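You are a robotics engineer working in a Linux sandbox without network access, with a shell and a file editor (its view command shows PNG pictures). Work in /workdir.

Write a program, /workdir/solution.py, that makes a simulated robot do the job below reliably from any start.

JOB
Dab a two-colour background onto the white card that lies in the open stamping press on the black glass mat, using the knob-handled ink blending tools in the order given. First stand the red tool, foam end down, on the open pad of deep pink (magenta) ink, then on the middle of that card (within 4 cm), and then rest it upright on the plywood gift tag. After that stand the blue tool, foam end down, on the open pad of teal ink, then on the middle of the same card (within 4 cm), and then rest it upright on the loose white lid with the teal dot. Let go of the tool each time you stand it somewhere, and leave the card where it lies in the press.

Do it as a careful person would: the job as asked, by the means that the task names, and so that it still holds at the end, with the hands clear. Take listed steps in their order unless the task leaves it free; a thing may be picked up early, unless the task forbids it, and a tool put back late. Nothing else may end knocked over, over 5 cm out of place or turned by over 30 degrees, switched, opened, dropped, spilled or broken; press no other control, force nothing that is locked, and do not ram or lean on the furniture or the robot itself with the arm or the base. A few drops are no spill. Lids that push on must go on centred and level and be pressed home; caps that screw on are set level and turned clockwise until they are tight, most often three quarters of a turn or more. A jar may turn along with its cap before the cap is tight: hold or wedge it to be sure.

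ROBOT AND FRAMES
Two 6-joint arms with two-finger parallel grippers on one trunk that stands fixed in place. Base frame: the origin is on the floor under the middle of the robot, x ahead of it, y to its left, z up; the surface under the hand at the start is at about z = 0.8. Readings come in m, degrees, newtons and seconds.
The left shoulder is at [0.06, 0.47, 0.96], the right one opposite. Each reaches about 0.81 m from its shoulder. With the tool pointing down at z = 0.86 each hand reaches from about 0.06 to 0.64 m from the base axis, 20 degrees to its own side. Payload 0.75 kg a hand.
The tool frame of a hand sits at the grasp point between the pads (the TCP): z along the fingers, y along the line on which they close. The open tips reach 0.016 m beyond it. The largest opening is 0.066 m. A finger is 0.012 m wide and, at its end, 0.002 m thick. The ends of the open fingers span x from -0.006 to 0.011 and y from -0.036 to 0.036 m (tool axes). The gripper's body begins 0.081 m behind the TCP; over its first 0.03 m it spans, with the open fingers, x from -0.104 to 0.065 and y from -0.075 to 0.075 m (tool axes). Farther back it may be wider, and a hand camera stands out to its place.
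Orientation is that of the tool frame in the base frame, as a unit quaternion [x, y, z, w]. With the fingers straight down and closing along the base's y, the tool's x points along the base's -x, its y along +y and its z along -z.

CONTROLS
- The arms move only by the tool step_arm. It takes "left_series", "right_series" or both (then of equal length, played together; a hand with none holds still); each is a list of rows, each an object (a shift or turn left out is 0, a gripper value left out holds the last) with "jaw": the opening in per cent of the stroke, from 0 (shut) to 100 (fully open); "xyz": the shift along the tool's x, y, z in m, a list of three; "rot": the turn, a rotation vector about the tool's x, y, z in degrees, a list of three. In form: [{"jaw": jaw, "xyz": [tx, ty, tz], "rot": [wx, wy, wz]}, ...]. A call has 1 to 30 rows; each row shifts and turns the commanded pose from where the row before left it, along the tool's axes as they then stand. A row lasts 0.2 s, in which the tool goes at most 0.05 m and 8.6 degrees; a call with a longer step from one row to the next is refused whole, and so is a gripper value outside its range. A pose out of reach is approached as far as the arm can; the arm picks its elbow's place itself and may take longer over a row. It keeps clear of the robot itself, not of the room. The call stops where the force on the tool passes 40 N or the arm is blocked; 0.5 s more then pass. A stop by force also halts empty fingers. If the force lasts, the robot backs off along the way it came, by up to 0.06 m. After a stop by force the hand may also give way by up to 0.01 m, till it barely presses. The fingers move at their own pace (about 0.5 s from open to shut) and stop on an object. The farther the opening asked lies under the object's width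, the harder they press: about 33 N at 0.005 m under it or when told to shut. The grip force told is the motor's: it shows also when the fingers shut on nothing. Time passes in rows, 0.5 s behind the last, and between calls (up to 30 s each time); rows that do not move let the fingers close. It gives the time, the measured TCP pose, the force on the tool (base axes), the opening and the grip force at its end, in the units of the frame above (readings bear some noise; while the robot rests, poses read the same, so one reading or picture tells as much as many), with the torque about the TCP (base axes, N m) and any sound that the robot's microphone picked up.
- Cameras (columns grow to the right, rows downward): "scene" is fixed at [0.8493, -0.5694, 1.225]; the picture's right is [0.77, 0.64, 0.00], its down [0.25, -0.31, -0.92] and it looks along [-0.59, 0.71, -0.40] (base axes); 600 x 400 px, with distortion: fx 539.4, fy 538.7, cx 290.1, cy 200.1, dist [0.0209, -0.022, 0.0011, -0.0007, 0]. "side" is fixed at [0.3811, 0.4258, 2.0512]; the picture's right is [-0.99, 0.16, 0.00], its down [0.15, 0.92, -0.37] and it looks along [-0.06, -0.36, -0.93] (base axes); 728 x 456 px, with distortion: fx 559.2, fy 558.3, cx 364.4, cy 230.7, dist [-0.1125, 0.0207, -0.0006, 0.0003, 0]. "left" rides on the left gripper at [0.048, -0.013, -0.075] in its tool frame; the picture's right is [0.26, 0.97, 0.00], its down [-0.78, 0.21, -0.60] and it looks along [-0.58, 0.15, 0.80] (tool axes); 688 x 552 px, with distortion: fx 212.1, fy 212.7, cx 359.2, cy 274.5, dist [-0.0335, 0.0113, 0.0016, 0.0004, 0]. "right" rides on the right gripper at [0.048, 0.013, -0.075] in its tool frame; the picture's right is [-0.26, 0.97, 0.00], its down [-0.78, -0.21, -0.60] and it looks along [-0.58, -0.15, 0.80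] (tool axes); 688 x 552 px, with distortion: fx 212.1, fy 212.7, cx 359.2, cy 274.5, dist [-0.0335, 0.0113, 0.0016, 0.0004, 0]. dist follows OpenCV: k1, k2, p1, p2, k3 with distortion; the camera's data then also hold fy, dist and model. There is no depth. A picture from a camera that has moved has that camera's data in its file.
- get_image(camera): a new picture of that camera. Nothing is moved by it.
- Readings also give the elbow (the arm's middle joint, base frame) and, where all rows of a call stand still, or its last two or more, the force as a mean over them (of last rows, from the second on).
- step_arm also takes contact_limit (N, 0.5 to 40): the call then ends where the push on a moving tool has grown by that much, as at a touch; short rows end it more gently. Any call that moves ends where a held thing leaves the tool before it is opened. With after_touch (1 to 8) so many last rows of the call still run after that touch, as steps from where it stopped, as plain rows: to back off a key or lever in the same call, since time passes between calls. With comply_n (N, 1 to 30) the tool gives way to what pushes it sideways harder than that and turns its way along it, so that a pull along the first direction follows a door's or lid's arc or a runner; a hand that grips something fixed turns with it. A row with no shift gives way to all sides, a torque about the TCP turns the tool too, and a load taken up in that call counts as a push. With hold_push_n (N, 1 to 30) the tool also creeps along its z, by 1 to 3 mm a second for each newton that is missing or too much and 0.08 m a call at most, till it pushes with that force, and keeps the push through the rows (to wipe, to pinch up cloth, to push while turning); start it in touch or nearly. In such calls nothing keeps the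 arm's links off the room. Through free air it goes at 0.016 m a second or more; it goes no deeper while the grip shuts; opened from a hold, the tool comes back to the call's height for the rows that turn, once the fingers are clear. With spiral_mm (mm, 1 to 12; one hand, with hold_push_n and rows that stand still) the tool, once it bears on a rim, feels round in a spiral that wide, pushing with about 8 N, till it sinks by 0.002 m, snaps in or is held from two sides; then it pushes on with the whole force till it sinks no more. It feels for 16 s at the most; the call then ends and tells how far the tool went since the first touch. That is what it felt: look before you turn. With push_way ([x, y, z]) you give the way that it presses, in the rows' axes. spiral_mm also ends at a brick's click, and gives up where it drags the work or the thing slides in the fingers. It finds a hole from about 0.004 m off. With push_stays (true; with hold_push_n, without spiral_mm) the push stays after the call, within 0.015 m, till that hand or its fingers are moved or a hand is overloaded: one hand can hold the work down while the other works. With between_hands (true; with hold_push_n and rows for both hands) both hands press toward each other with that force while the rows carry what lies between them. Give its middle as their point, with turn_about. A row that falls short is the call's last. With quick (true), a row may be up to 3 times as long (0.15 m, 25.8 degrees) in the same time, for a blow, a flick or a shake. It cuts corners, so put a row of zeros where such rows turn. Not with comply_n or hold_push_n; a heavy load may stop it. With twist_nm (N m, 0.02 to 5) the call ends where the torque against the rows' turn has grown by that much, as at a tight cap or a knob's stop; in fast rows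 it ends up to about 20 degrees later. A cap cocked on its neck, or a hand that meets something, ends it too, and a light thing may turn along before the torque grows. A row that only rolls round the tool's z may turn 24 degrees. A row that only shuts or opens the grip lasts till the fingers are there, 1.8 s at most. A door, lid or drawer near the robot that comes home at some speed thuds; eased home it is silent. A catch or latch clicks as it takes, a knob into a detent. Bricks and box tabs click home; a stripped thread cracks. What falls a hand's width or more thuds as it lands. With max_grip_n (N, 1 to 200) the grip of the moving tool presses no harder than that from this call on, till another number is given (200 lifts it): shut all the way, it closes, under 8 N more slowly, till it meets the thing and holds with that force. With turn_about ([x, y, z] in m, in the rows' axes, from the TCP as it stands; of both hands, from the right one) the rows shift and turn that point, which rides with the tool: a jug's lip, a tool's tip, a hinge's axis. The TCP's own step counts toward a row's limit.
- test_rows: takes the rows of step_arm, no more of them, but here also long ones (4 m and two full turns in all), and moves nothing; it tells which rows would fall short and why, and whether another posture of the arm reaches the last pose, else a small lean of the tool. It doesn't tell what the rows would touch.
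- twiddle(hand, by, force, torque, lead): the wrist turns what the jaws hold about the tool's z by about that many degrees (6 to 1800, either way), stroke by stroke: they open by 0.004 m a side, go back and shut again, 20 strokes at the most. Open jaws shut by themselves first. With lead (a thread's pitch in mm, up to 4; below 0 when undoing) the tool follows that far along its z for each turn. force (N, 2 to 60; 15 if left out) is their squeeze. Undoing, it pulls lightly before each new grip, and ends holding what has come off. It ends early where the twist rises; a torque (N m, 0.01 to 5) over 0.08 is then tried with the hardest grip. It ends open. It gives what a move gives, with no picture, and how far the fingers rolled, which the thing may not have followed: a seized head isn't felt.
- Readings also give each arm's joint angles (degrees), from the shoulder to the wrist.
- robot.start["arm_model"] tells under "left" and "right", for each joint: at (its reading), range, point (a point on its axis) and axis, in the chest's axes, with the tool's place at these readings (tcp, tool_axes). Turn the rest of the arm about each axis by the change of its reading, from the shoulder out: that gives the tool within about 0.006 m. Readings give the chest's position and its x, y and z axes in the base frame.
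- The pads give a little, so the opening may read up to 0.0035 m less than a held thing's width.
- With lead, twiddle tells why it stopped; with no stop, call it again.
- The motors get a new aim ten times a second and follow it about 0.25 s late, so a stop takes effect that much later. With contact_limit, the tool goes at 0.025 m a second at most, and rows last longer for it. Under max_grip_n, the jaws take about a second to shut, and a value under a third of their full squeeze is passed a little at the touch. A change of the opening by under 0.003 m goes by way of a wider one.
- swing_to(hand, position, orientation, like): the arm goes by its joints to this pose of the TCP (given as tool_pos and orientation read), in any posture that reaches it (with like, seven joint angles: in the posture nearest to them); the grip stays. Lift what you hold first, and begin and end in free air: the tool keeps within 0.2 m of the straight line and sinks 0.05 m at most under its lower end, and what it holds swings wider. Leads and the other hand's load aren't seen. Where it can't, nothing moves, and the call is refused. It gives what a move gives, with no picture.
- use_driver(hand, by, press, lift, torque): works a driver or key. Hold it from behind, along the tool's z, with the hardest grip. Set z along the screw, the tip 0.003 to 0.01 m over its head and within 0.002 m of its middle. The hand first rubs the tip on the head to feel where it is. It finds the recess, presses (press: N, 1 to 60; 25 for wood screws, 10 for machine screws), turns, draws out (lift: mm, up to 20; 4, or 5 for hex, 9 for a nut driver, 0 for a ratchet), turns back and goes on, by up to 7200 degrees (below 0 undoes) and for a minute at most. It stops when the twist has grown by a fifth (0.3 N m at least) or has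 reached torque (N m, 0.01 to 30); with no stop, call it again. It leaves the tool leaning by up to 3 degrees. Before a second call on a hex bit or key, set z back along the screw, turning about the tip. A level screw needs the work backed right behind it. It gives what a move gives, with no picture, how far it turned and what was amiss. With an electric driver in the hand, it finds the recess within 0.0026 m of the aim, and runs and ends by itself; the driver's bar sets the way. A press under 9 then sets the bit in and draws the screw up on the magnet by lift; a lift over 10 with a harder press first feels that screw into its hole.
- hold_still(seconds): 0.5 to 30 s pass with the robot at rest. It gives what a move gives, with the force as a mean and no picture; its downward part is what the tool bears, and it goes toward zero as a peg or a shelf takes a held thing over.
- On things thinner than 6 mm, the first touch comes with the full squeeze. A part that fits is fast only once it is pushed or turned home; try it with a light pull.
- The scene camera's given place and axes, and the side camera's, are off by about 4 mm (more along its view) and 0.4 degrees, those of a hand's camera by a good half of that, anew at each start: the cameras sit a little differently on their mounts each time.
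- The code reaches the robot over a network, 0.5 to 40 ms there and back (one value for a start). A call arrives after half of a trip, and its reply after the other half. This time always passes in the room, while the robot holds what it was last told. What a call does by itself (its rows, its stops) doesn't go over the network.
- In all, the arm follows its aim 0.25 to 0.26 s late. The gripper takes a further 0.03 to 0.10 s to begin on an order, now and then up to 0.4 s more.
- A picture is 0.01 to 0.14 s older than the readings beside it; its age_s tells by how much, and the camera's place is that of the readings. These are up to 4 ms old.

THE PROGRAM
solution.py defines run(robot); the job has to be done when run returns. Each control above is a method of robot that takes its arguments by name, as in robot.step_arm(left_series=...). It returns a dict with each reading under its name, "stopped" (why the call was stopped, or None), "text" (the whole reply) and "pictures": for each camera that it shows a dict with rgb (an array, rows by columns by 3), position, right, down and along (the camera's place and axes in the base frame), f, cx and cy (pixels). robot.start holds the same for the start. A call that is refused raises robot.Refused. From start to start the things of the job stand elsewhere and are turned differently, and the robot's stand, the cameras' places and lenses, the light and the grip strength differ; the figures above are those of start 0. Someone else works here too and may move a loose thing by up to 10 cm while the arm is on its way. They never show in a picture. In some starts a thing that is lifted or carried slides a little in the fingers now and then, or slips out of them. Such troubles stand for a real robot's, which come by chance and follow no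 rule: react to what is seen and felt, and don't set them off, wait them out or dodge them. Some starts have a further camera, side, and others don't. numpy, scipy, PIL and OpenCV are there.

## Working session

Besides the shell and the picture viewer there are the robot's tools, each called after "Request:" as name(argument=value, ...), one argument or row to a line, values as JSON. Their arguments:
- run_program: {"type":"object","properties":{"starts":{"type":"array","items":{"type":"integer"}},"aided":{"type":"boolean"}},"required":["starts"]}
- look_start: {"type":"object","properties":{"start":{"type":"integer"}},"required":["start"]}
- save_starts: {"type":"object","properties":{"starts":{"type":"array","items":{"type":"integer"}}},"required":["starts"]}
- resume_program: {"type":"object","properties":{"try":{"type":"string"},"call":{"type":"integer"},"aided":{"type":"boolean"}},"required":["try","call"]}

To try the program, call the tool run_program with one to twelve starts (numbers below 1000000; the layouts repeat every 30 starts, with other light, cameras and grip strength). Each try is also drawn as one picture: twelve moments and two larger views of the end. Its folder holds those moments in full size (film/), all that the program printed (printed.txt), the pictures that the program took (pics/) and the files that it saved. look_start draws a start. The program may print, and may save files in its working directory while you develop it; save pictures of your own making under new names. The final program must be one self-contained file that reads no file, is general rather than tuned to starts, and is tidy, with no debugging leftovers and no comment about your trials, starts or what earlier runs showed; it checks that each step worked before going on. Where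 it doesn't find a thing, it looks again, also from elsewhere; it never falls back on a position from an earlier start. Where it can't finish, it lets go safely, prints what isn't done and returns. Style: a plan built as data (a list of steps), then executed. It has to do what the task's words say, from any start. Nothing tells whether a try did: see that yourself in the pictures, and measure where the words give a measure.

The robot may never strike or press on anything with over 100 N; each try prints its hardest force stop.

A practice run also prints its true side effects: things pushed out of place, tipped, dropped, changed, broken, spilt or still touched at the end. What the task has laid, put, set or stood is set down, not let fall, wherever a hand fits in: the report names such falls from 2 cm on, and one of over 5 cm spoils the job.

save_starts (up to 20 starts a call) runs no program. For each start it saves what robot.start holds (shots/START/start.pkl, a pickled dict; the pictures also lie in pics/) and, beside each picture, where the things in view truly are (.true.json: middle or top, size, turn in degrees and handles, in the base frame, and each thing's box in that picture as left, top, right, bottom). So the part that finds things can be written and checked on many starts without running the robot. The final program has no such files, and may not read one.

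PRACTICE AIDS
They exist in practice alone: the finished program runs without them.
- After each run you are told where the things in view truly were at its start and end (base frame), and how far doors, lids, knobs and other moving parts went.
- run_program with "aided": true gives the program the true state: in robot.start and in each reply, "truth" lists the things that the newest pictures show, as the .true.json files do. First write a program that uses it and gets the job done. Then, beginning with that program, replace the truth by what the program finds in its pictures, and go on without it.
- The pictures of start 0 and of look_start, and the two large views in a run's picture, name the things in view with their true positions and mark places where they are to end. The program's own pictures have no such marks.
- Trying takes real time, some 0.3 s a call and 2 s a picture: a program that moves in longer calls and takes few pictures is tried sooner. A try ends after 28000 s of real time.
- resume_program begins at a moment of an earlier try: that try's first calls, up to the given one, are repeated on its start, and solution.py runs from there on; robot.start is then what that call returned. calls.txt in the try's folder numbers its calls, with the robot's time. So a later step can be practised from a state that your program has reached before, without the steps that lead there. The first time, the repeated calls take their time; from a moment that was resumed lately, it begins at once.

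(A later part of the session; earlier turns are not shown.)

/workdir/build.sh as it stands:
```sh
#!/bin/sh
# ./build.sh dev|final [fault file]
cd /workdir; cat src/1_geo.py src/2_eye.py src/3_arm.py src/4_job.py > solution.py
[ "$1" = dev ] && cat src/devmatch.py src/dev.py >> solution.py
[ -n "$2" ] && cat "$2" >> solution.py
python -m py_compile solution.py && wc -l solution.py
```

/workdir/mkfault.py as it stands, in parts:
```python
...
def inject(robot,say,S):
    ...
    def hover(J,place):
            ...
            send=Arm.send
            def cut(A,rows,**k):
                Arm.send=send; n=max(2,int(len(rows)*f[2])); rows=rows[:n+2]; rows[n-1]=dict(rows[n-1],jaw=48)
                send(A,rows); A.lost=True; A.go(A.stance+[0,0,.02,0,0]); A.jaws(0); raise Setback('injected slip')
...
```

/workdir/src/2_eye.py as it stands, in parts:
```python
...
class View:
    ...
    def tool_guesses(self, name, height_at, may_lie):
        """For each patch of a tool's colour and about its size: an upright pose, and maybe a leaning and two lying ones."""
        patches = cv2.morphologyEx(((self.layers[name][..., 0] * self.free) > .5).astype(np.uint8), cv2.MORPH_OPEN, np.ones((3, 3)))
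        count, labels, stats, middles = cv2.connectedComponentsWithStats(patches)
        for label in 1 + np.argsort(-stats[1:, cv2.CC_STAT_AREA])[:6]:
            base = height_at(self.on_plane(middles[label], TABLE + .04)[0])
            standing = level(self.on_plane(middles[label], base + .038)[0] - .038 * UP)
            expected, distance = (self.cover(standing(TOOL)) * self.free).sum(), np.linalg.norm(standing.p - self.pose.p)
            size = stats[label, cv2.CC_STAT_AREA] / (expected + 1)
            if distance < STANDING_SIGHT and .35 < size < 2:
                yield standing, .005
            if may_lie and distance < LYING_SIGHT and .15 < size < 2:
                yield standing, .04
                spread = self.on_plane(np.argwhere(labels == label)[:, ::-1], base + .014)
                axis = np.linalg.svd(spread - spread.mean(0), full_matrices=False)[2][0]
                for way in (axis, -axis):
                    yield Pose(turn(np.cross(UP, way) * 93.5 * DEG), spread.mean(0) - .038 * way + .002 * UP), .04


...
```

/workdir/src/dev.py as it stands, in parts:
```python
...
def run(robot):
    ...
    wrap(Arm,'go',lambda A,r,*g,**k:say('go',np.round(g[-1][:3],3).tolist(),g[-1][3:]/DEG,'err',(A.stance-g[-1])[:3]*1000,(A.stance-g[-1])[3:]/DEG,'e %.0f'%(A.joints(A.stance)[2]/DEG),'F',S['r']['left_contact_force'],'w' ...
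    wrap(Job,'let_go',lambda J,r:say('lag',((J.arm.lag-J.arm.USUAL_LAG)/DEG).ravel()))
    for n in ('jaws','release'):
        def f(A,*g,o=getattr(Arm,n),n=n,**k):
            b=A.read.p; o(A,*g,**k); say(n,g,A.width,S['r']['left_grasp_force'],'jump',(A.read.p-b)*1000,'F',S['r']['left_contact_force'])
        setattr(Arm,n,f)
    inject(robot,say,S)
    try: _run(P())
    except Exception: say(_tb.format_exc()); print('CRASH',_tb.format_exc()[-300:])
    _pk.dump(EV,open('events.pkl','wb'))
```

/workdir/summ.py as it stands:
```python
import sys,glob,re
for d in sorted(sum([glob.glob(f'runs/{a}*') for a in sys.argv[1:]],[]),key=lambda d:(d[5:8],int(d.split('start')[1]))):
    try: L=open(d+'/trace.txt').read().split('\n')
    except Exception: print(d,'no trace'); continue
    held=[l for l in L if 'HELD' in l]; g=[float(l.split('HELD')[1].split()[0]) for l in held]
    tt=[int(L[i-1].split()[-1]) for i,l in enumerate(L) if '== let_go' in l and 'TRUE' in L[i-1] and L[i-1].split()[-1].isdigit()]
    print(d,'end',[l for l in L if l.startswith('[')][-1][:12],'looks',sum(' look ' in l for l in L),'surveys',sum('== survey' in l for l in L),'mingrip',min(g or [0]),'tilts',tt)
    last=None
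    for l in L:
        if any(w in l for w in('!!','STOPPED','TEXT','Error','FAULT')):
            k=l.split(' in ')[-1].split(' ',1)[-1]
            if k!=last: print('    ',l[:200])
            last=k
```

Request:
run_program(
  starts=[1,5,8,11,13,15],
  aided=true,
)

```text
start 1: the program ran to its end; ended at 47 s after 37 calls; force stops 0; side effects: dauber is still touched; picture: runs/026_start1/film.png
truly, at the start (base frame, m): ink blending tool middle [0.45, 0.249, 0.835], turned 31.0 degrees; pink ink pad middle [0.456, 0.141, 0.809], turned -168.0 degrees; card panel middle [0.717, 0.234, 0.81], its own corners [[0.646, 0.287, 0.81], [0.648, 0.178, 0.81], [0.789, 0.181, 0.81], [0.787, 0.29, 0.81]], 100% lying open; plywood gift tag middle [0.465, -0.006, 0.801], turned 26.0 degrees; ink blending tool middle [0.357, 0.275, 0.835], turned 61.0 degrees; teal ink pad middle [0.333, 0.119, 0.809], turned -82.0 degrees; teal ink pad lid middle [0.35, -0.03, 0.806], turned -90.0 degrees; grey ink pad lid middle [0.579, -0.022, 0.82], turned 2.0 degrees; grey ink pad middle [0.579, -0.022, 0.814], turned 2.0 degrees; masking tape strip middle [0.692, 0.126, 0.813], turned -90.0 degrees; background stamp middle [0.72, -0.013, 0.817], turned -89.0 degrees; stamping press lid middle [0.749, 0.004, 0.812], turned to 181.0 degrees (shut 0.0, open 181.0); foam pad middle [0.749, -0.005, 0.807], its own corners [[0.636, 0.073, 0.807], [0.644, -0.093, 0.806], [0.862, -0.082, 0.807], [0.854, 0.083, 0.807]], 100% lying open
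truly, at the end (base frame, m): ink blending tool middle [0.454, 0.139, 0.876], turned 25.0 degrees; pink ink pad middle [0.455, 0.141, 0.809], turned -168.0 degrees; card panel middle [0.717, 0.234, 0.81], its own corners [[0.646, 0.287, 0.81], [0.648, 0.178, 0.81], [0.789, 0.181, 0.81], [0.787, 0.29, 0.81]], 100% lying open; plywood gift tag middle [0.465, -0.006, 0.801], turned 26.0 degrees; ink blending tool middle [0.357, 0.275, 0.835], turned 61.0 degrees; teal ink pad middle [0.333, 0.119, 0.809], turned -82.0 degrees; teal ink pad lid middle [0.35, -0.03, 0.806], turned -90.0 degrees; grey ink pad lid middle [0.579, -0.022, 0.82], turned 2.0 degrees; grey ink pad middle [0.579, -0.022, 0.814], turned 2.0 degrees; masking tape strip middle [0.692, 0.126, 0.813], turned -90.0 degrees; background stamp middle [0.72, -0.013, 0.817], turned -89.0 degrees; scrap paper sheet middle [0.748, 0.212, 0.809], its own corners [[0.639, 0.294, 0.809], [0.64, 0.129, 0.809], [0.857, 0.13, 0.809], [0.856, 0.296, 0.809]], 100% lying open; stamping press middle [0.748, 0.21, 0.812], turned -90.0 degrees; glass craft mat middle [0.758, 0.156, 0.802], turned -90.0 degrees; stamping press lid middle [0.749, 0.004, 0.812], turned to 181.0 degrees (shut 0.0, open 181.0); foam pad middle [0.749, -0.005, 0.807], its own corners [[0.636, 0.073, 0.807], [0.644, -0.093, 0.806], [0.862, -0.082, 0.807], [0.854, 0.083, 0.807]], 100% lying open
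truly, parts that move: stamping press lid turns from 0 (shut) to 181 (open) degrees: 181 at the start, 181 to 181 on the way, 181 at the end
CRASH ion.py", line 639, in go
    self.send(rows)
    ~~~~~~~~~^^^^^^
  File "solution.py", line 1082, in cut
    Arm.send=send; n=max(2,int(len(rows)*f[2])); rows=rows[:n+2]; rows[n-1]=dict(rows[n-1],jaw=48)
                                         ~^^^
TypeError: 'NoneType' object is not subscriptable

start 5: the program ran to its end; ended at 73 s after 57 calls; force stops 0; side effects: dauber is still touched; picture: runs/026_start5/film.png
truly, at the start (base frame, m): ink blending tool middle [0.42, 0.226, 0.835], turned -44.0 degrees; pink ink pad middle [0.415, 0.11, 0.809], turned -90.0 degrees; card panel middle [0.667, 0.234, 0.81], its own corners [[0.596, 0.286, 0.81], [0.598, 0.177, 0.81], [0.739, 0.181, 0.81], [0.737, 0.29, 0.81]], 100% lying open; plywood gift tag middle [0.402, -0.168, 0.801], turned 140.0 degrees; ink blending tool middle [0.33, 0.261, 0.835], turned 6.0 degrees; teal ink pad middle [0.286, 0.141, 0.809], turned -168.0 degrees; teal ink pad lid middle [0.3, -0.03, 0.806], turned -90.0 degrees; grey ink pad lid middle [0.529, -0.022, 0.82], turned 2.0 degrees; grey ink pad middle [0.529, -0.022, 0.814], turned 2.0 degrees; background stamp middle [0.67, -0.014, 0.817], turned -89.0 degrees; masking tape strip middle [0.642, 0.126, 0.813], turned -90.0 degrees; stamping press lid middle [0.699, 0.004, 0.812], turned to 181.0 degrees (shut 0.0, open 181.0); foam pad middle [0.699, -0.005, 0.807], its own corners [[0.586, 0.073, 0.807], [0.594, -0.093, 0.806], [0.812, -0.083, 0.807], [0.804, 0.083, 0.807]], 100% lying open; spare card panel middle [0.62, -0.3, 0.8], its own corners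 [[0.553, -0.243, 0.8], [0.547, -0.35, 0.8], [0.687, -0.358, 0.8], [0.693, -0.25, 0.8]], 100% lying open; glass craft mat middle [0.708, 0.156, 0.802], turned -90.0 degrees; lilac ink pad middle [0.659, 0.396, 0.814], turned -105.0 degrees
truly, at the end (base frame, m): ink blending tool middle [0.673, 0.226, 0.871], turned -24.0 degrees; pink ink pad middle [0.415, 0.11, 0.809], turned -90.0 degrees; card panel middle [0.668, 0.234, 0.81], its own corners [[0.596, 0.287, 0.81], [0.598, 0.178, 0.81], [0.739, 0.181, 0.81], [0.737, 0.29, 0.81]], 100% lying open; plywood gift tag middle [0.402, -0.168, 0.801], turned 140.0 degrees; ink blending tool middle [0.33, 0.261, 0.835], turned 6.0 degrees; teal ink pad middle [0.286, 0.141, 0.809], turned -168.0 degrees; teal ink pad lid middle [0.3, -0.03, 0.806], turned -90.0 degrees; scrap paper sheet middle [0.698, 0.212, 0.809], its own corners [[0.589, 0.295, 0.809], [0.59, 0.129, 0.809], [0.807, 0.13, 0.809], [0.806, 0.296, 0.809]], 100% lying open; stamping press middle [0.698, 0.21, 0.812], turned -90.0 degrees; glass craft mat middle [0.708, 0.156, 0.802], turned -90.0 degrees; masking tape strip middle [0.642, 0.126, 0.813], turned -90.0 degrees; lilac ink pad middle [0.659, 0.396, 0.814], turned -105.0 degrees; lilac ink pad lid middle [0.778, 0.405, 0.811], turned -91.0 degrees; stamping press lid middle [0.699, 0.004, 0.812], turned to 181.0 degrees (shut 0.0, open 181.0); bar magnet middle [0.897, 0.27, 0.807], turned -86.0 degrees; foam pad middle [0.699, -0.005, 0.807], its own corners [[0.586, 0.073, 0.807], [0.594, -0.093, 0.806], [0.812, -0.083, 0.807], [0.804, 0.083, 0.807]], 100% lying open
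truly, parts that move: stamping press lid turns from 0 (shut) to 181 (open) degrees: 181 at the start, 181 to 181 on the way, 181 at the end
CRASH ion.py", line 639, in go
    self.send(rows)
    ~~~~~~~~~^^^^^^
  File "solution.py", line 1082, in cut
    Arm.send=send; n=max(2,int(len(rows)*f[2])); rows=rows[:n+2]; rows[n-1]=dict(rows[n-1],jaw=48)
                                         ~^^^
TypeError: 'NoneType' object is not subscriptable

start 8: the program ran to its end; ended at 26 s after 17 calls; force stops 0; side effects: dauber is still touched; picture: runs/026_start8/film.png
truly, at the start (base frame, m): ink blending tool middle [0.461, 0.171, 0.835], turned 105.0 degrees; pink ink pad middle [0.432, 0.072, 0.809], turned -87.0 degrees; card panel middle [0.667, 0.184, 0.81], its own corners [[0.596, 0.236, 0.81], [0.598, 0.127, 0.81], [0.739, 0.131, 0.81], [0.737, 0.24, 0.81]], 100% lying open; plywood gift tag middle [0.418, -0.135, 0.801], turned 59.0 degrees; ink blending tool middle [0.267, 0.216, 0.835], turned 2.0 degrees; teal ink pad middle [0.288, 0.044, 0.809], turned -144.0 degrees; teal ink pad lid middle [0.3, -0.08, 0.806], turned -90.0 degrees; grey ink pad lid middle [0.529, -0.072, 0.82], turned 2.0 degrees; grey ink pad middle [0.529, -0.072, 0.814], turned 2.0 degrees; lilac ink pad middle [0.659, 0.346, 0.814], turned -105.0 degrees; masking tape strip middle [0.642, 0.076, 0.813], turned -90.0 degrees
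truly, at the end (base frame, m): ink blending tool middle [0.461, 0.171, 0.862], turned 104.0 degrees; pink ink pad middle [0.432, 0.072, 0.809], turned -87.0 degrees; card panel middle [0.667, 0.184, 0.81], its own corners [[0.596, 0.236, 0.81], [0.598, 0.127, 0.81], [0.739, 0.131, 0.81], [0.737, 0.24, 0.81]], 100% lying open; plywood gift tag middle [0.418, -0.135, 0.801], turned 59.0 degrees; ink blending tool middle [0.267, 0.216, 0.835], turned 2.0 degrees; teal ink pad middle [0.288, 0.044, 0.809], turned -144.0 degrees; teal ink pad lid middle [0.3, -0.08, 0.806], turned -90.0 degrees; masking tape strip middle [0.642, 0.076, 0.813], turned -90.0 degrees; stamping press middle [0.698, 0.16, 0.812], turned -90.0 degrees; scrap paper sheet middle [0.698, 0.162, 0.809], its own corners [[0.589, 0.244, 0.809], [0.59, 0.079, 0.809], [0.807, 0.08, 0.809], [0.806, 0.245, 0.809]], 100% lying open; grey ink pad lid middle [0.529, -0.072, 0.82], turned 2.0 degrees; grey ink pad middle [0.529, -0.072, 0.814], turned 2.0 degrees; glass craft mat middle [0.708, 0.106, 0.802], turned -90.0 degrees; lilac ink pad middle [0.659, 0.346, 0.814], turned -105.0 degrees; background stamp middle [0.67, -0.064, 0.817], turned -89.0 degrees; stamping press lid middle [0.699, -0.046, 0.812], turned to 181.0 degrees (shut 0.0, open 181.0)
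truly, parts that move: stamping press lid turns from 0 (shut) to 181 (open) degrees: 181 at the start, 181 to 181 on the way, 181 at the end
CRASH ion.py", line 639, in go
    self.send(rows)
    ~~~~~~~~~^^^^^^
  File "solution.py", line 1082, in cut
    Arm.send=send; n=max(2,int(len(rows)*f[2])); rows=rows[:n+2]; rows[n-1]=dict(rows[n-1],jaw=48)
                                         ~^^^
TypeError: 'NoneType' object is not subscriptable

start 11: the program ran to its end; ended at 127 s after 101 calls; force stops 0; side effects: dauber is still touched; picture: runs/026_start11/film.png
truly, at the start (base frame, m): ink blending tool middle [0.465, 0.19, 0.835], turned -49.0 degrees; pink ink pad middle [0.422, 0.058, 0.809], turned 84.0 degrees; card panel middle [0.667, 0.234, 0.81], its own corners [[0.596, 0.286, 0.81], [0.598, 0.177, 0.81], [0.739, 0.181, 0.81], [0.737, 0.29, 0.81]], 100% lying open; plywood gift tag middle [0.423, -0.042, 0.801], turned 128.0 degrees; ink blending tool middle [0.325, 0.273, 0.835], turned 49.0 degrees; teal ink pad middle [0.284, 0.17, 0.809], turned 72.0 degrees; teal ink pad lid middle [0.3, -0.03, 0.806], turned -90.0 degrees; grey ink pad lid middle [0.529, -0.022, 0.82], turned 2.0 degrees; grey ink pad middle [0.529, -0.022, 0.814], turned 2.0 degrees; lilac ink pad middle [0.659, 0.396, 0.814], turned -105.0 degrees; background stamp middle [0.67, -0.014, 0.817], turned -89.0 degrees; stamping press middle [0.698, 0.21, 0.812], turned -90.0 degrees; scrap paper sheet middle [0.698, 0.212, 0.809], its own corners [[0.589, 0.294, 0.809], [0.59, 0.129, 0.809], [0.807, 0.13, 0.809], [0.806, 0.295, 0.809]], 100% lying open; masking tape strip middle [0.642, 0.126, 0.813], turned -90.0 degrees; stamping press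 lid middle [0.699, 0.004, 0.812], turned to 181.0 degrees (shut 0.0, open 181.0); foam pad middle [0.699, -0.005, 0.807], its own corners [[0.586, 0.073, 0.807], [0.594, -0.093, 0.806], [0.812, -0.083, 0.807], [0.804, 0.083, 0.807]], 100% lying open
truly, at the end (base frame, m): ink blending tool middle [0.424, -0.044, 0.838], turned -51.0 degrees; pink ink pad middle [0.422, 0.058, 0.809], turned 84.0 degrees; card panel middle [0.667, 0.233, 0.81], its own corners [[0.596, 0.286, 0.81], [0.598, 0.177, 0.81], [0.739, 0.181, 0.81], [0.737, 0.29, 0.81]], 100% lying open; plywood gift tag middle [0.423, -0.042, 0.801], turned 128.0 degrees; ink blending tool middle [0.284, 0.169, 0.877], turned 41.0 degrees; teal ink pad middle [0.284, 0.17, 0.809], turned 72.0 degrees; teal ink pad lid middle [0.3, -0.03, 0.806], turned -90.0 degrees; grey ink pad lid middle [0.529, -0.022, 0.82], turned 2.0 degrees; grey ink pad middle [0.529, -0.022, 0.814], turned 2.0 degrees; cleaning cloth middle [0.405, -0.624, 0.803], its own corners [[0.296, -0.527, 0.803], [0.305, -0.722, 0.803], [0.501, -0.714, 0.806], [0.493, -0.52, 0.803]], 100% lying open; masking tape strip middle [0.642, 0.126, 0.813], turned -90.0 degrees; stamping press middle [0.698, 0.21, 0.812], turned -90.0 degrees; scrap paper sheet middle [0.698, 0.212, 0.809], its own corners [[0.589, 0.294, 0.809], [0.59, 0.128, 0.809], [0.807, 0.13, 0.809], [0.806, 0.295, 0.809]], 100% lying open; background stamp middle [0.67, -0.014, 0.817], turned -89.0 degrees; glass craft mat middle [0.708, 0.156, 0.802], turned -90.0 degrees; lilac ink pad middle [0.659, 0.396, 0.814], turned -105.0 degrees
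truly, parts that move: stamping press lid turns from 0 (shut) to 181 (open) degrees: 181 at the start, 181 to 181 on the way, 181 at the end; embossing folder leaf turns from 0 (shut) to 112 (open) degrees: -0 at the start, -0 to -0 on the way, -0 at the end
CRASH ion.py", line 639, in go
    self.send(rows)
    ~~~~~~~~~^^^^^^
  File "solution.py", line 1082, in cut
    Arm.send=send; n=max(2,int(len(rows)*f[2])); rows=rows[:n+2]; rows[n-1]=dict(rows[n-1],jaw=48)
                                         ~^^^
TypeError: 'NoneType' object is not subscriptable

start 13: the program ran to its end; ended at 167 s after 130 calls; force stops 0; side effects: dauber is still touched; picture: runs/026_start13/film.png
truly, at the start (base frame, m): ink blending tool middle [0.454, 0.208, 0.835], turned 148.0 degrees; pink ink pad middle [0.425, 0.108, 0.809], turned 125.0 degrees; card panel middle [0.667, 0.234, 0.81], its own corners [[0.596, 0.287, 0.81], [0.598, 0.178, 0.81], [0.739, 0.181, 0.81], [0.737, 0.29, 0.81]], 100% lying open; plywood gift tag middle [0.423, -0.093, 0.801], turned 10.0 degrees; ink blending tool middle [0.285, 0.27, 0.835], turned -99.0 degrees; teal ink pad middle [0.275, 0.167, 0.809], turned -63.0 degrees; teal ink pad lid middle [0.3, -0.03, 0.806], turned -90.0 degrees; lilac ink pad middle [0.659, 0.396, 0.814], turned -105.0 degrees; grey ink pad lid middle [0.529, -0.022, 0.82], turned 2.0 degrees; grey ink pad middle [0.529, -0.022, 0.814], turned 2.0 degrees; stamping press middle [0.698, 0.21, 0.812], turned -90.0 degrees; scrap paper sheet middle [0.698, 0.212, 0.809], its own corners [[0.589, 0.294, 0.809], [0.59, 0.129, 0.809], [0.807, 0.13, 0.809], [0.806, 0.296, 0.809]], 100% lying open; masking tape strip middle [0.642,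 0.126, 0.813], turned -90.0 degrees; glass craft mat middle [0.708, 0.156, 0.802], turned -90.0 degrees; lilac ink pad lid middle [0.778, 0.405, 0.811], turned -91.0 degrees; background stamp middle [0.67, -0.013, 0.817], turned -89.0 degrees
truly, at the end (base frame, m): ink blending tool middle [0.423, -0.094, 0.838], turned 138.0 degrees; pink ink pad middle [0.425, 0.108, 0.809], turned 125.0 degrees; card panel middle [0.667, 0.233, 0.81], its own corners [[0.595, 0.286, 0.81], [0.598, 0.177, 0.81], [0.739, 0.18, 0.81], [0.736, 0.289, 0.81]], 100% lying open; plywood gift tag middle [0.423, -0.093, 0.801], turned 10.0 degrees; ink blending tool middle [0.675, 0.224, 0.873], turned -78.0 degrees; teal ink pad middle [0.275, 0.167, 0.809], turned -63.0 degrees; teal ink pad lid middle [0.3, -0.03, 0.806], turned -90.0 degrees; scrap paper sheet middle [0.698, 0.212, 0.809], its own corners [[0.588, 0.294, 0.809], [0.59, 0.128, 0.809], [0.807, 0.129, 0.809], [0.806, 0.295, 0.809]], 100% lying open; stamping press middle [0.698, 0.21, 0.812], turned -90.0 degrees; glass craft mat middle [0.708, 0.156, 0.802], turned -90.0 degrees; masking tape strip middle [0.642, 0.126, 0.813], turned -90.0 degrees; lilac ink pad middle [0.659, 0.396, 0.814], turned -105.0 degrees; lilac ink pad lid middle [0.778, 0.405, 0.811], turned -91.0 degrees; stamping press lid middle [0.699, 0.004, 0.812], turned to 181.0 degrees (shut 0.0, open 181.0); bar magnet middle [0.897, 0.27, 0.807], turned -86.0 degrees; foam pad middle [0.699, -0.005, 0.807], its own corners [[0.586, 0.073, 0.807], [0.594, -0.093, 0.806], [0.812, -0.082, 0.807], [0.804, 0.083, 0.807]], 100% lying open
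truly, parts that move: stamping press lid turns from 0 (shut) to 181 (open) degrees: 181 at the start, 181 to 181 on the way, 181 at the end
CRASH ion.py", line 639, in go
    self.send(rows)
    ~~~~~~~~~^^^^^^
  File "solution.py", line 1082, in cut
    Arm.send=send; n=max(2,int(len(rows)*f[2])); rows=rows[:n+2]; rows[n-1]=dict(rows[n-1],jaw=48)
                                         ~^^^
TypeError: 'NoneType' object is not subscriptable

start 15: the program ran to its end; ended at 50 s after 38 calls; force stops 0; side effects: dauber is still touched; picture: runs/026_start15/film.png
truly, at the start (base frame, m): ink blending tool middle [0.453, 0.233, 0.835], turned -91.0 degrees; pink ink pad middle [0.417, 0.078, 0.809], turned -172.0 degrees; card panel middle [0.667, 0.234, 0.81], its own corners [[0.596, 0.287, 0.81], [0.598, 0.178, 0.81], [0.739, 0.181, 0.81], [0.737, 0.29, 0.81]], 100% lying open; plywood gift tag middle [0.432, -0.142, 0.801], turned -48.0 degrees; ink blending tool middle [0.264, 0.246, 0.835], turned 5.0 degrees; teal ink pad middle [0.289, 0.087, 0.809], turned 109.0 degrees; teal ink pad lid middle [0.3, -0.03, 0.806], turned -90.0 degrees; grey ink pad lid middle [0.529, -0.022, 0.82], turned 2.0 degrees; grey ink pad middle [0.529, -0.022, 0.814], turned 2.0 degrees; background stamp middle [0.67, -0.013, 0.817], turned -89.0 degrees; masking tape strip middle [0.642, 0.126, 0.813], turned -90.0 degrees; spare card panel middle [0.62, -0.3, 0.8], its own corners [[0.553, -0.242, 0.8], [0.547, -0.35, 0.8], [0.687, -0.358, 0.8], [0.693, -0.25, 0.8]], 100% lying open; stamping press lid middle [0.699, 0.004, 0.812], turned to 181.0 degrees (shut 0.0, open 181.0); foam pad middle [0.699, -0.005, 0.807], its own corners [[0.586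, 0.073, 0.807], [0.594, -0.093, 0.806], [0.812, -0.082, 0.807], [0.804, 0.083, 0.807]], 100% lying open; lilac ink pad middle [0.659, 0.396, 0.814], turned -105.0 degrees; stamping press middle [0.698, 0.21, 0.812], turned -90.0 degrees
truly, at the end (base frame, m): ink blending tool middle [0.418, 0.075, 0.879], turned -107.0 degrees; pink ink pad middle [0.417, 0.078, 0.809], turned -172.0 degrees; card panel middle [0.667, 0.234, 0.81], its own corners [[0.596, 0.287, 0.81], [0.598, 0.178, 0.81], [0.739, 0.181, 0.81], [0.737, 0.29, 0.81]], 100% lying open; plywood gift tag middle [0.432, -0.142, 0.801], turned -48.0 degrees; ink blending tool middle [0.264, 0.246, 0.835], turned 5.0 degrees; teal ink pad middle [0.289, 0.087, 0.809], turned 109.0 degrees; teal ink pad lid middle [0.3, -0.03, 0.806], turned -90.0 degrees; grey ink pad lid middle [0.529, -0.022, 0.82], turned 2.0 degrees; grey ink pad middle [0.529, -0.022, 0.814], turned 2.0 degrees; masking tape strip middle [0.642, 0.126, 0.813], turned -90.0 degrees; background stamp middle [0.67, -0.013, 0.817], turned -89.0 degrees; stamping press lid middle [0.699, 0.004, 0.812], turned to 181.0 degrees (shut 0.0, open 181.0); foam pad middle [0.699, -0.005, 0.807], its own corners [[0.586, 0.073, 0.807], [0.594, -0.093, 0.806], [0.812, -0.082, 0.807], [0.804, 0.083, 0.807]], 100% lying open; glass craft mat middle [0.708, 0.156, 0.802], turned -90.0 degrees; scrap paper sheet middle [0.698, 0.212, 0.809], its own corners [[0.589, 0.294, 0.809], [0.59, 0.129, 0.809], [0.807, 0.13, 0.809], [0.806, 0.296, 0.809]], 100% lying open; stamping press middle [0.698, 0.21, 0.812], turned -90.0 degrees
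truly, parts that move: stamping press lid turns from 0 (shut) to 181 (open) degrees: 181 at the start, 181 to 181 on the way, 181 at the end
CRASH ion.py", line 639, in go
    self.send(rows)
    ~~~~~~~~~^^^^^^
  File "solution.py", line 1082, in cut
    Arm.send=send; n=max(2,int(len(rows)*f[2])); rows=rows[:n+2]; rows[n-1]=dict(rows[n-1],jaw=48)
                                         ~^^^
TypeError: 'NoneType' object is not subscriptable
```

```bash
cd /workdir && sed -i 's/def cut(A,rows,\*\*k):/def cut(A,rows,f=f,**k):/' mkfault.py && sed -i "s/print('CRASH',_tb.format_exc()\[-300:\])/print('CRASH',_tb.format_exc()[-60:])/" src/dev.py && python mkfault.py "{1:[(1,'slip',.5),(2,'stop')], 5:[(2,'slip',.55),(3,'stop')], 8:[(0,'slip',.6),(1,'stop')], 11:[(4,'slip',.4),(5,'stop')], 15:[(1,'slip',.8),(2,'slip',.3),(3,'stop')]}" && ./build.sh dev src/fault.py && grep -n "def cut" -A3 solution.py
```

```text
1095 solution.py
1081:            def cut(A,rows,f=f,**k):
1082-                Arm.send=send; n=max(2,int(len(rows)*f[2])); rows=rows[:n+2]; rows[n-1]=dict(rows[n-1],jaw=48)
1083-                send(A,rows); A.lost=True; A.go(A.stance+[0,0,.02,0,0]); A.jaws(0); raise Setback('injected slip')
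1084-            Arm.send=cut
```

Request:
run_program(
  starts=[1,5,8,11,15],
  aided=true,
)

```text
start 1: the program ran to its end; ended at 113 s after 80 calls; force stops 0; side effects: none; picture: runs/027_start1/film.png
truly, at the start (base frame, m): ink blending tool middle [0.45, 0.249, 0.835], turned 31.0 degrees; pink ink pad middle [0.456, 0.141, 0.809], turned -168.0 degrees; card panel middle [0.717, 0.234, 0.81], its own corners [[0.646, 0.287, 0.81], [0.648, 0.178, 0.81], [0.789, 0.181, 0.81], [0.787, 0.29, 0.81]], 100% lying open; plywood gift tag middle [0.465, -0.006, 0.801], turned 26.0 degrees; ink blending tool middle [0.357, 0.275, 0.835], turned 61.0 degrees; teal ink pad middle [0.333, 0.119, 0.809], turned -82.0 degrees; teal ink pad lid middle [0.35, -0.03, 0.806], turned -90.0 degrees; grey ink pad lid middle [0.579, -0.022, 0.82], turned 2.0 degrees; grey ink pad middle [0.579, -0.022, 0.814], turned 2.0 degrees; masking tape strip middle [0.692, 0.126, 0.813], turned -90.0 degrees; background stamp middle [0.72, -0.013, 0.817], turned -89.0 degrees; stamping press lid middle [0.749, 0.004, 0.812], turned to 181.0 degrees (shut 0.0, open 181.0); foam pad middle [0.749, -0.005, 0.807], its own corners [[0.636, 0.073, 0.807], [0.644, -0.093, 0.806], [0.862, -0.082, 0.807], [0.854, 0.083, 0.807]], 100% lying open
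truly, at the end (base frame, m): ink blending tool middle [0.719, 0.23, 0.846], turned 136.0 degrees; pink ink pad middle [0.461, 0.136, 0.809], turned -168.0 degrees; card panel middle [0.717, 0.234, 0.81], its own corners [[0.645, 0.287, 0.81], [0.648, 0.178, 0.81], [0.789, 0.181, 0.81], [0.786, 0.29, 0.81]], 100% lying open; plywood gift tag middle [0.465, -0.006, 0.801], turned 26.0 degrees; ink blending tool middle [0.357, 0.275, 0.835], turned 61.0 degrees; teal ink pad middle [0.333, 0.119, 0.809], turned -82.0 degrees; teal ink pad lid middle [0.35, -0.03, 0.806], turned -90.0 degrees; scrap paper sheet middle [0.748, 0.213, 0.809], its own corners [[0.638, 0.295, 0.809], [0.639, 0.129, 0.809], [0.857, 0.13, 0.809], [0.856, 0.296, 0.809]], 100% lying open; stamping press middle [0.748, 0.21, 0.812], turned -90.0 degrees; masking tape strip middle [0.692, 0.126, 0.813], turned -90.0 degrees; glass craft mat middle [0.758, 0.157, 0.802], turned -90.0 degrees; lilac ink pad middle [0.709, 0.396, 0.814], turned -105.0 degrees; lilac ink pad lid middle [0.828, 0.405, 0.811], turned -91.0 degrees; stamping press lid middle [0.749, 0.004, 0.812], turned to 181.0 degrees (shut 0.0, open 181.0); background stamp middle [0.72, -0.013, 0.817], turned -89.0 degrees; foam pad middle [0.749, -0.005, 0.807], its own corners [[0.636, 0.073, 0.807], [0.644, -0.093, 0.806], [0.862, -0.082, 0.807], [0.854, 0.083, 0.807]], 100% lying open
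truly, parts that move: stamping press lid turns from 0 (shut) to 181 (open) degrees: 181 at the start, 181 to 181 on the way, 181 at the end
CRASH       ^^^^^^^^^^^^^^^^^^^^^^^^^^^^^^
SystemError: test over

start 5: the program ran to its end; ended at 155 s after 112 calls; force stops 0; side effects: none; picture: runs/027_start5/film.png
truly, at the start (base frame, m): ink blending tool middle [0.42, 0.226, 0.835], turned -44.0 degrees; pink ink pad middle [0.415, 0.11, 0.809], turned -90.0 degrees; card panel middle [0.667, 0.234, 0.81], its own corners [[0.596, 0.286, 0.81], [0.598, 0.177, 0.81], [0.739, 0.181, 0.81], [0.737, 0.29, 0.81]], 100% lying open; plywood gift tag middle [0.402, -0.168, 0.801], turned 140.0 degrees; ink blending tool middle [0.33, 0.261, 0.835], turned 6.0 degrees; teal ink pad middle [0.286, 0.141, 0.809], turned -168.0 degrees; teal ink pad lid middle [0.3, -0.03, 0.806], turned -90.0 degrees; grey ink pad lid middle [0.529, -0.022, 0.82], turned 2.0 degrees; grey ink pad middle [0.529, -0.022, 0.814], turned 2.0 degrees; background stamp middle [0.67, -0.014, 0.817], turned -89.0 degrees; masking tape strip middle [0.642, 0.126, 0.813], turned -90.0 degrees; stamping press lid middle [0.699, 0.004, 0.812], turned to 181.0 degrees (shut 0.0, open 181.0); foam pad middle [0.699, -0.005, 0.807], its own corners [[0.586, 0.073, 0.807], [0.594, -0.093, 0.806], [0.812, -0.083, 0.807], [0.804, 0.083, 0.807]], 100% lying open; spare card panel middle [0.62, -0.3, 0.8], its own corners [[0.553, -0.243, 0.8], [0.547, -0.35, 0.8], [0.687, -0.358, 0.8], [0.693, -0.25, 0.8]], 100% lying open; glass craft mat middle [0.708, 0.156, 0.802], turned -90.0 degrees; lilac ink pad middle [0.659, 0.396, 0.814], turned -105.0 degrees
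truly, at the end (base frame, m): ink blending tool middle [0.406, -0.171, 0.838], turned 166.0 degrees; pink ink pad middle [0.415, 0.11, 0.809], turned -90.0 degrees; card panel middle [0.667, 0.234, 0.81], its own corners [[0.596, 0.287, 0.81], [0.598, 0.178, 0.81], [0.739, 0.181, 0.81], [0.737, 0.29, 0.81]], 100% lying open; plywood gift tag middle [0.402, -0.168, 0.801], turned 140.0 degrees; ink blending tool middle [0.33, 0.261, 0.835], turned 6.0 degrees; teal ink pad middle [0.286, 0.141, 0.809], turned -168.0 degrees; teal ink pad lid middle [0.3, -0.03, 0.806], turned -90.0 degrees; grey ink pad lid middle [0.529, -0.022, 0.82], turned 2.0 degrees; grey ink pad middle [0.529, -0.022, 0.814], turned 2.0 degrees; spare card panel middle [0.62, -0.3, 0.8], its own corners [[0.553, -0.243, 0.8], [0.547, -0.35, 0.8], [0.687, -0.358, 0.8], [0.693, -0.25, 0.8]], 100% lying open; background stamp middle [0.67, -0.013, 0.817], turned -89.0 degrees; cleaning cloth middle [0.405, -0.624, 0.803], its own corners [[0.296, -0.527, 0.803], [0.305, -0.722, 0.803], [0.501, -0.714, 0.806], [0.493, -0.52, 0.803]], 100% lying open; foam pad middle [0.699, -0.005, 0.807], its own corners [[0.586, 0.073, 0.807], [0.594, -0.093, 0.806], [0.812, -0.083, 0.807], [0.804, 0.083, 0.807]], 100% lying open; stamping press lid middle [0.699, 0.004, 0.812], turned to 181.0 degrees (shut 0.0, open 181.0); masking tape strip middle [0.642, 0.126, 0.813], turned -90.0 degrees; glass craft mat middle [0.708, 0.156, 0.802], turned -90.0 degrees
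truly, parts that move: stamping press lid turns from 0 (shut) to 181 (open) degrees: 181 at the start, 181 to 181 on the way, 181 at the end; embosser platform slides from 0 (shut) to 252 (open) mm: 0 at the start, 0 to 0 on the way, 0 at the end; embossing folder leaf turns from 0 (shut) to 112 (open) degrees: -0 at the start, -0 to -0 on the way, -0 at the end
CRASH       ^^^^^^^^^^^^^^^^^^^^^^^^^^^^^^
SystemError: test over

start 8: the program ran to its end; ended at 130 s after 92 calls; force stops 0; side effects: none; picture: runs/027_start8/film.png
truly, at the start (base frame, m): ink blending tool middle [0.461, 0.171, 0.835], turned 105.0 degrees; pink ink pad middle [0.432, 0.072, 0.809], turned -87.0 degrees; card panel middle [0.667, 0.184, 0.81], its own corners [[0.596, 0.236, 0.81], [0.598, 0.127, 0.81], [0.739, 0.131, 0.81], [0.737, 0.24, 0.81]], 100% lying open; plywood gift tag middle [0.418, -0.135, 0.801], turned 59.0 degrees; ink blending tool middle [0.267, 0.216, 0.835], turned 2.0 degrees; teal ink pad middle [0.288, 0.044, 0.809], turned -144.0 degrees; teal ink pad lid middle [0.3, -0.08, 0.806], turned -90.0 degrees; grey ink pad lid middle [0.529, -0.072, 0.82], turned 2.0 degrees; grey ink pad middle [0.529, -0.072, 0.814], turned 2.0 degrees; lilac ink pad middle [0.659, 0.346, 0.814], turned -105.0 degrees; masking tape strip middle [0.642, 0.076, 0.813], turned -90.0 degrees
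truly, at the end (base frame, m): ink blending tool middle [0.435, 0.068, 0.853], turned 116.0 degrees; pink ink pad middle [0.432, 0.07, 0.809], turned -85.0 degrees; card panel middle [0.667, 0.184, 0.81], its own corners [[0.596, 0.236, 0.81], [0.598, 0.127, 0.81], [0.739, 0.131, 0.81], [0.737, 0.24, 0.81]], 100% lying open; plywood gift tag middle [0.418, -0.135, 0.801], turned 59.0 degrees; ink blending tool middle [0.267, 0.216, 0.835], turned 2.0 degrees; teal ink pad middle [0.288, 0.044, 0.809], turned -144.0 degrees; teal ink pad lid middle [0.3, -0.08, 0.806], turned -90.0 degrees; grey ink pad lid middle [0.529, -0.072, 0.82], turned 2.0 degrees; grey ink pad middle [0.529, -0.072, 0.814], turned 2.0 degrees; masking tape strip middle [0.642, 0.076, 0.813], turned -90.0 degrees; scrap paper sheet middle [0.698, 0.162, 0.809], its own corners [[0.589, 0.244, 0.809], [0.59, 0.079, 0.809], [0.807, 0.08, 0.809], [0.806, 0.245, 0.809]], 100% lying open; stamping press middle [0.698, 0.16, 0.812], turned -90.0 degrees; glass craft mat middle [0.708, 0.106, 0.802], turned -90.0 degrees; background stamp middle [0.67, -0.064, 0.817], turned -89.0 degrees; lilac ink pad middle [0.659, 0.346, 0.814], turned -105.0 degrees; stamping press lid middle [0.699, -0.046, 0.812], turned to 181.0 degrees (shut 0.0, open 181.0)
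truly, parts that move: stamping press lid turns from 0 (shut) to 181 (open) degrees: 181 at the start, 181 to 181 on the way, 181 at the end; embossing folder leaf turns from 0 (shut) to 112 (open) degrees: -0 at the start, -0 to -0 on the way, -0 at the end; embosser platform slides from 0 (shut) to 252 (open) mm: 0 at the start, 0 to 0 on the way, 0 at the end; embosser crank turns from 0 (shut) to 360 (open) degrees: 0 at the start, 0 to 0 on the way, 0 at the end
CRASH       ^^^^^^^^^^^^^^^^^^^^^^^^^^^^^^
SystemError: test over

start 11: the program ran to its end; ended at 199 s after 154 calls; force stops 0; side effects: none; picture: runs/027_start11/film.png
truly, at the start (base frame, m): ink blending tool middle [0.465, 0.19, 0.835], turned -49.0 degrees; pink ink pad middle [0.422, 0.058, 0.809], turned 84.0 degrees; card panel middle [0.667, 0.234, 0.81], its own corners [[0.596, 0.286, 0.81], [0.598, 0.177, 0.81], [0.739, 0.181, 0.81], [0.737, 0.29, 0.81]], 100% lying open; plywood gift tag middle [0.423, -0.042, 0.801], turned 128.0 degrees; ink blending tool middle [0.325, 0.273, 0.835], turned 49.0 degrees; teal ink pad middle [0.284, 0.17, 0.809], turned 72.0 degrees; teal ink pad lid middle [0.3, -0.03, 0.806], turned -90.0 degrees; grey ink pad lid middle [0.529, -0.022, 0.82], turned 2.0 degrees; grey ink pad middle [0.529, -0.022, 0.814], turned 2.0 degrees; lilac ink pad middle [0.659, 0.396, 0.814], turned -105.0 degrees; background stamp middle [0.67, -0.014, 0.817], turned -89.0 degrees; stamping press middle [0.698, 0.21, 0.812], turned -90.0 degrees; scrap paper sheet middle [0.698, 0.212, 0.809], its own corners [[0.589, 0.294, 0.809], [0.59, 0.129, 0.809], [0.807, 0.13, 0.809], [0.806, 0.295, 0.809]], 100% lying open; masking tape strip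 middle [0.642, 0.126, 0.813], turned -90.0 degrees; stamping press lid middle [0.699, 0.004, 0.812], turned to 181.0 degrees (shut 0.0, open 181.0); foam pad middle [0.699, -0.005, 0.807], its own corners [[0.586, 0.073, 0.807], [0.594, -0.093, 0.806], [0.812, -0.083, 0.807], [0.804, 0.083, 0.807]], 100% lying open
truly, at the end (base frame, m): ink blending tool middle [0.423, -0.043, 0.838], turned -43.0 degrees; pink ink pad middle [0.422, 0.058, 0.809], turned 84.0 degrees; card panel middle [0.667, 0.233, 0.81], its own corners [[0.595, 0.286, 0.81], [0.598, 0.177, 0.81], [0.739, 0.181, 0.81], [0.736, 0.29, 0.81]], 100% lying open; plywood gift tag middle [0.423, -0.042, 0.801], turned 128.0 degrees; ink blending tool middle [0.667, 0.232, 0.846], turned -5.0 degrees; teal ink pad middle [0.284, 0.17, 0.809], turned 72.0 degrees; teal ink pad lid middle [0.3, -0.03, 0.806], turned -90.0 degrees; scrap paper sheet middle [0.697, 0.212, 0.809], its own corners [[0.588, 0.294, 0.809], [0.589, 0.128, 0.809], [0.807, 0.13, 0.809], [0.805, 0.296, 0.809]], 100% lying open; stamping press middle [0.698, 0.21, 0.812], turned -90.0 degrees; masking tape strip middle [0.642, 0.126, 0.813], turned -90.0 degrees; lilac ink pad middle [0.659, 0.396, 0.814], turned -105.0 degrees; glass craft mat middle [0.708, 0.156, 0.802], turned -90.0 degrees; lilac ink pad lid middle [0.778, 0.405, 0.811], turned -91.0 degrees; stamping press lid middle [0.699, 0.004, 0.812], turned to 181.0 degrees (shut 0.0, open 181.0); background stamp middle [0.67, -0.013, 0.817], turned -89.0 degrees; foam pad middle [0.699, -0.005, 0.807], its own corners [[0.586, 0.073, 0.807], [0.594, -0.093, 0.806], [0.812, -0.083, 0.807], [0.804, 0.083, 0.807]], 100% lying open
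truly, parts that move: stamping press lid turns from 0 (shut) to 181 (open) degrees: 181 at the start, 181 to 181 on the way, 181 at the end; embossing folder leaf turns from 0 (shut) to 112 (open) degrees: -0 at the start, -0 to -0 on the way, -0 at the end; embosser platform slides from 0 (shut) to 252 (open) mm: 0 at the start, 0 to 0 on the way, 0 at the end; embosser crank turns from 0 (shut) to 360 (open) degrees: 0 at the start, 0 to 0 on the way, 0 at the end
CRASH       ^^^^^^^^^^^^^^^^^^^^^^^^^^^^^^
SystemError: test over

start 15: the program ran to its end; ended at 182 s after 132 calls; force stops 0; side effects: none; picture: runs/027_start15/film.png
truly, at the start (base frame, m): ink blending tool middle [0.453, 0.233, 0.835], turned -91.0 degrees; pink ink pad middle [0.417, 0.078, 0.809], turned -172.0 degrees; card panel middle [0.667, 0.234, 0.81], its own corners [[0.596, 0.287, 0.81], [0.598, 0.178, 0.81], [0.739, 0.181, 0.81], [0.737, 0.29, 0.81]], 100% lying open; plywood gift tag middle [0.432, -0.142, 0.801], turned -48.0 degrees; ink blending tool middle [0.264, 0.246, 0.835], turned 5.0 degrees; teal ink pad middle [0.289, 0.087, 0.809], turned 109.0 degrees; teal ink pad lid middle [0.3, -0.03, 0.806], turned -90.0 degrees; grey ink pad lid middle [0.529, -0.022, 0.82], turned 2.0 degrees; grey ink pad middle [0.529, -0.022, 0.814], turned 2.0 degrees; background stamp middle [0.67, -0.013, 0.817], turned -89.0 degrees; masking tape strip middle [0.642, 0.126, 0.813], turned -90.0 degrees; spare card panel middle [0.62, -0.3, 0.8], its own corners [[0.553, -0.242, 0.8], [0.547, -0.35, 0.8], [0.687, -0.358, 0.8], [0.693, -0.25, 0.8]], 100% lying open; stamping press lid middle [0.699, 0.004, 0.812], turned to 181.0 degrees (shut 0.0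, open 181.0); foam pad middle [0.699, -0.005, 0.807], its own corners [[0.586, 0.073, 0.807], [0.594, -0.093, 0.806], [0.812, -0.082, 0.807], [0.804, 0.083, 0.807]], 100% lying open; lilac ink pad middle [0.659, 0.396, 0.814], turned -105.0 degrees; stamping press middle [0.698, 0.21, 0.812], turned -90.0 degrees
truly, at the end (base frame, m): ink blending tool middle [0.432, -0.144, 0.838], turned 21.0 degrees; pink ink pad middle [0.417, 0.078, 0.809], turned -172.0 degrees; card panel middle [0.667, 0.233, 0.81], its own corners [[0.595, 0.286, 0.81], [0.598, 0.177, 0.81], [0.739, 0.181, 0.81], [0.736, 0.29, 0.81]], 100% lying open; plywood gift tag middle [0.432, -0.142, 0.801], turned -48.0 degrees; ink blending tool middle [0.264, 0.246, 0.835], turned 5.0 degrees; teal ink pad middle [0.289, 0.087, 0.809], turned 109.0 degrees; teal ink pad lid middle [0.3, -0.03, 0.806], turned -90.0 degrees; grey ink pad lid middle [0.529, -0.022, 0.82], turned 2.0 degrees; grey ink pad middle [0.529, -0.022, 0.814], turned 2.0 degrees; background stamp middle [0.67, -0.013, 0.817], turned -89.0 degrees; spare card panel middle [0.62, -0.3, 0.8], its own corners [[0.553, -0.242, 0.8], [0.547, -0.35, 0.8], [0.687, -0.358, 0.8], [0.693, -0.25, 0.8]], 100% lying open; foam pad middle [0.699, -0.005, 0.807], its own corners [[0.586, 0.073, 0.807], [0.594, -0.093, 0.806], [0.812, -0.082, 0.807], [0.804, 0.083, 0.807]], 100% lying open; stamping press lid middle [0.699, 0.004, 0.812], turned to 181.0 degrees (shut 0.0, open 181.0); masking tape strip middle [0.642, 0.126, 0.813], turned -90.0 degrees; cleaning cloth middle [0.405, -0.624, 0.803], its own corners [[0.296, -0.527, 0.803], [0.305, -0.722, 0.803], [0.502, -0.714, 0.806], [0.493, -0.52, 0.803]], 100% lying open; glass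 craft mat middle [0.708, 0.157, 0.802], turned -90.0 degrees
truly, parts that move: stamping press lid turns from 0 (shut) to 181 (open) degrees: 181 at the start, 181 to 181 on the way, 181 at the end; embossing folder leaf turns from 0 (shut) to 112 (open) degrees: -0 at the start, -0 to -0 on the way, -0 at the end; embosser platform slides from 0 (shut) to 252 (open) mm: 0 at the start, 0 to 0 on the way, 0 at the end
CRASH       ^^^^^^^^^^^^^^^^^^^^^^^^^^^^^^
SystemError: test over
```

```bash
cd /workdir; python summ.py 027 | cut -c1-160
```

```text
runs/027_start1 end [ 80 113.4]  looks 29 surveys 3 mingrip 0.83 tilts []
     [ 37  45.8] FAULT (1, 'slip', 0.5)
     [ 41  51.3] !! Setback in hover injected slip
     [ 80 113.4] FAULT (2, 'stop')
         if due('stop',lambda l:l==(tool,place)): raise SystemError('test over')
     SystemError: test over
runs/027_start5 end [112 154.9]  looks 38 surveys 2 mingrip 0.7 tilts [1]
     [ 58  72.6] FAULT (2, 'slip', 0.55)
     [ 62  79.9] !! Setback in hover injected slip
     [ 86 119.5] !! Setback in stand the red tool needs another grip for the tag
     [112 154.9] FAULT (3, 'stop')
         if due('stop',lambda l:l==(tool,place)): raise SystemError('test over')
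     SystemError: test over
runs/027_start8 end [ 92 129.7]  looks 29 surveys 2 mingrip 0.32 tilts [0]
     [ 17  24.6] FAULT (0, 'slip', 0.6)
     [ 21  29.6] !! Setback in hover injected slip
     [ 46  68.8] !! Setback in stand the red tool needs another grip for the pink pad
     [ 92 129.7] FAULT (1, 'stop')
         if due('stop',lambda l:l==(tool,place)): raise SystemError('test over')
     SystemError: test over
runs/027_start11 end [154 199.3]  looks 54 surveys 2 mingrip 0.81 tilts [0]
     [100 124.4] FAULT (4, 'slip', 0.4)
     [104 130.3] !! Setback in hover injected slip
     [129 166.4] !! Setback in stand the blue tool needs another grip for the card
     [154 199.3] FAULT (5, 'stop')
         if due('stop',lambda l:l==(tool,place)): raise SystemError('test over')
     SystemError: test over
runs/027_start15 end [132 181.8]  looks 44 surveys 2 mingrip 0.81 tilts [1]
     [ 39  51.2] FAULT (1, 'slip', 0.8)
     [ 43  57.7] !! Setback in hover injected slip
     [ 68  98.7] !! Setback in stand the red tool needs another grip for the card
     [103 144.6] FAULT (2, 'slip', 0.3)
     [107 150.4] !! Setback in hover injected slip
     [132 181.8] FAULT (3, 'stop')
         if due('stop',lambda l:l==(tool,place)): raise SystemError('test over')
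     SystemError: test over
```

```bash
cd /workdir && ./build.sh final && cp solution.py v/final_a.py && rm -rf v/src_final_a && cp -r src v/src_final_a && (python -m pyflakes solution.py 2>&1 | head); python - <<'E'
import ast,re,collections
s=open('solution.py').read(); t=ast.parse(s)
names=set()
for n in ast.walk(t):
    if isinstance(n,(ast.FunctionDef,ast.ClassDef)): names.add(n.name)
    if isinstance(n,ast.Name) and isinstance(n.ctx,ast.Store): names.add(n.id)
    if isinstance(n,ast.Attribute) and isinstance(n.ctx,ast.Store): names.add(n.attr)
    if isinstance(n,ast.arg): names.add(n.arg)
print('used once:',[n for n in names if len(re.findall(r'\b'+n+r'\b',s))<2])
print('longest line',max(map(len,s.split('\n'))))
print([l for l in s.split('\n') if re.search(r'open\(|truth|print\(|pickle|imwrite|trial|start \d',l)])
E
grep -n "^#\|  # " solution.py
```

```text
983 solution.py
python3.13: No module named pyflakes
used once: ['__matmul__', '__getitem__', '__contains__', '__call__', 'run', 'count']
longest line 132
['            trial = renewed(prior, name, guess, [tilt, tilt, .3, .03, .03, .005 if name in TOOLS else 3e-4])', '            result, matches = fit(view, self.mount, trial, {**belief.poses, name: guess}, seen + [name])', '                best, found = merit, (trial, result)', '            print(f"Stopped: {trouble}. Not done:")', '                print("-", action.replace("_", " "), " on ".join("the " + thing for thing in things))']
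32:# Geometry
92:# The things. A colour is a range each of hue (degrees), saturation and log brightness, with the table's wood as the standard.
122:# The white card lies on a larger sheet of scrap paper, which stands out from the press and is found first.
123:# PAPER is a millimetre grid over that sheet, and the card's middle lies within the part ROOM_FOR_CARD of it.
132:# One finger as two convex parts, in the tool frame with y counted outward from its pad.
137:# Seeing
523:# Moving
655:# The job
667:# The way in to a knob: how far the fingers are drawn back from it, and how far off they may be there.
670:# Points on the outside of the open fingers, the gripper's body and the wrist, in the tool frame.
676:# Lookouts over the bench: distance from the shoulder, bearing, height and pitch.
686:    # Where the hand must go
769:    # Looking
809:    # Handling a tool
915:    # Steps
```

```bash
cd /workdir && sed -i 's/count, labels, stats, middles = /_, labels, stats, middles = /' src/2_eye.py && ./build.sh final && cp solution.py v/final_a.py && rm -rf v/src_final_a && cp -r src v/src_final_a && sed -n '86,94p;518,526p;648,658p' solution.py && tail -c 200 solution.py | cat -A | tail -3; md5sum solution.py
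```

```text
983 solution.py
def lathe(profile):
    """A mesh of a turned part, from (radius, height) pairs."""
    angle = np.linspace(0, 2 * np.pi, 32, endpoint=False)
    return np.array([np.c_[r * np.cos(angle), r * np.sin(angle), np.full(32, z)] for r, z in beads(profile)])


# The things. A colour is a range each of hue (degrees), saturation and log brightness, with the table's wood as the standard.

Kind = namedtuple("Kind", "mesh colour pale least_fit")

    def lose(self):
        del self.belief.poses[self.held]
        self.astray.add(self.held)
        self.held = None
# Moving

class Setback(Exception):
    """A step has not worked and must be begun anew."""
        """Aims each joint at where it rests and eases the grip, so that nothing springs as the fingers open."""
        at, way = self.joints(self.stance), np.ones(5, int)
        self.send(self.rows_to(at + (self.shortfall(at, way) + self.shortfall(at, -way)) / 2))
        self.jaws(0, 0, 0, force=1.5)
        self.jaws(42, 60, 100, force=1.5)


# The job

KNOB_HEIGHT = .059
BETWEEN_TIPS = np.array([.004, 0, .008])
            for action, things in PLAN[index:-1]:$
                print("-", action.replace("_", " "), " on ".join("the " + thing for thing in things))$
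            return$
1ea5c1717c110b8ceddb50629c496261  solution.py
```

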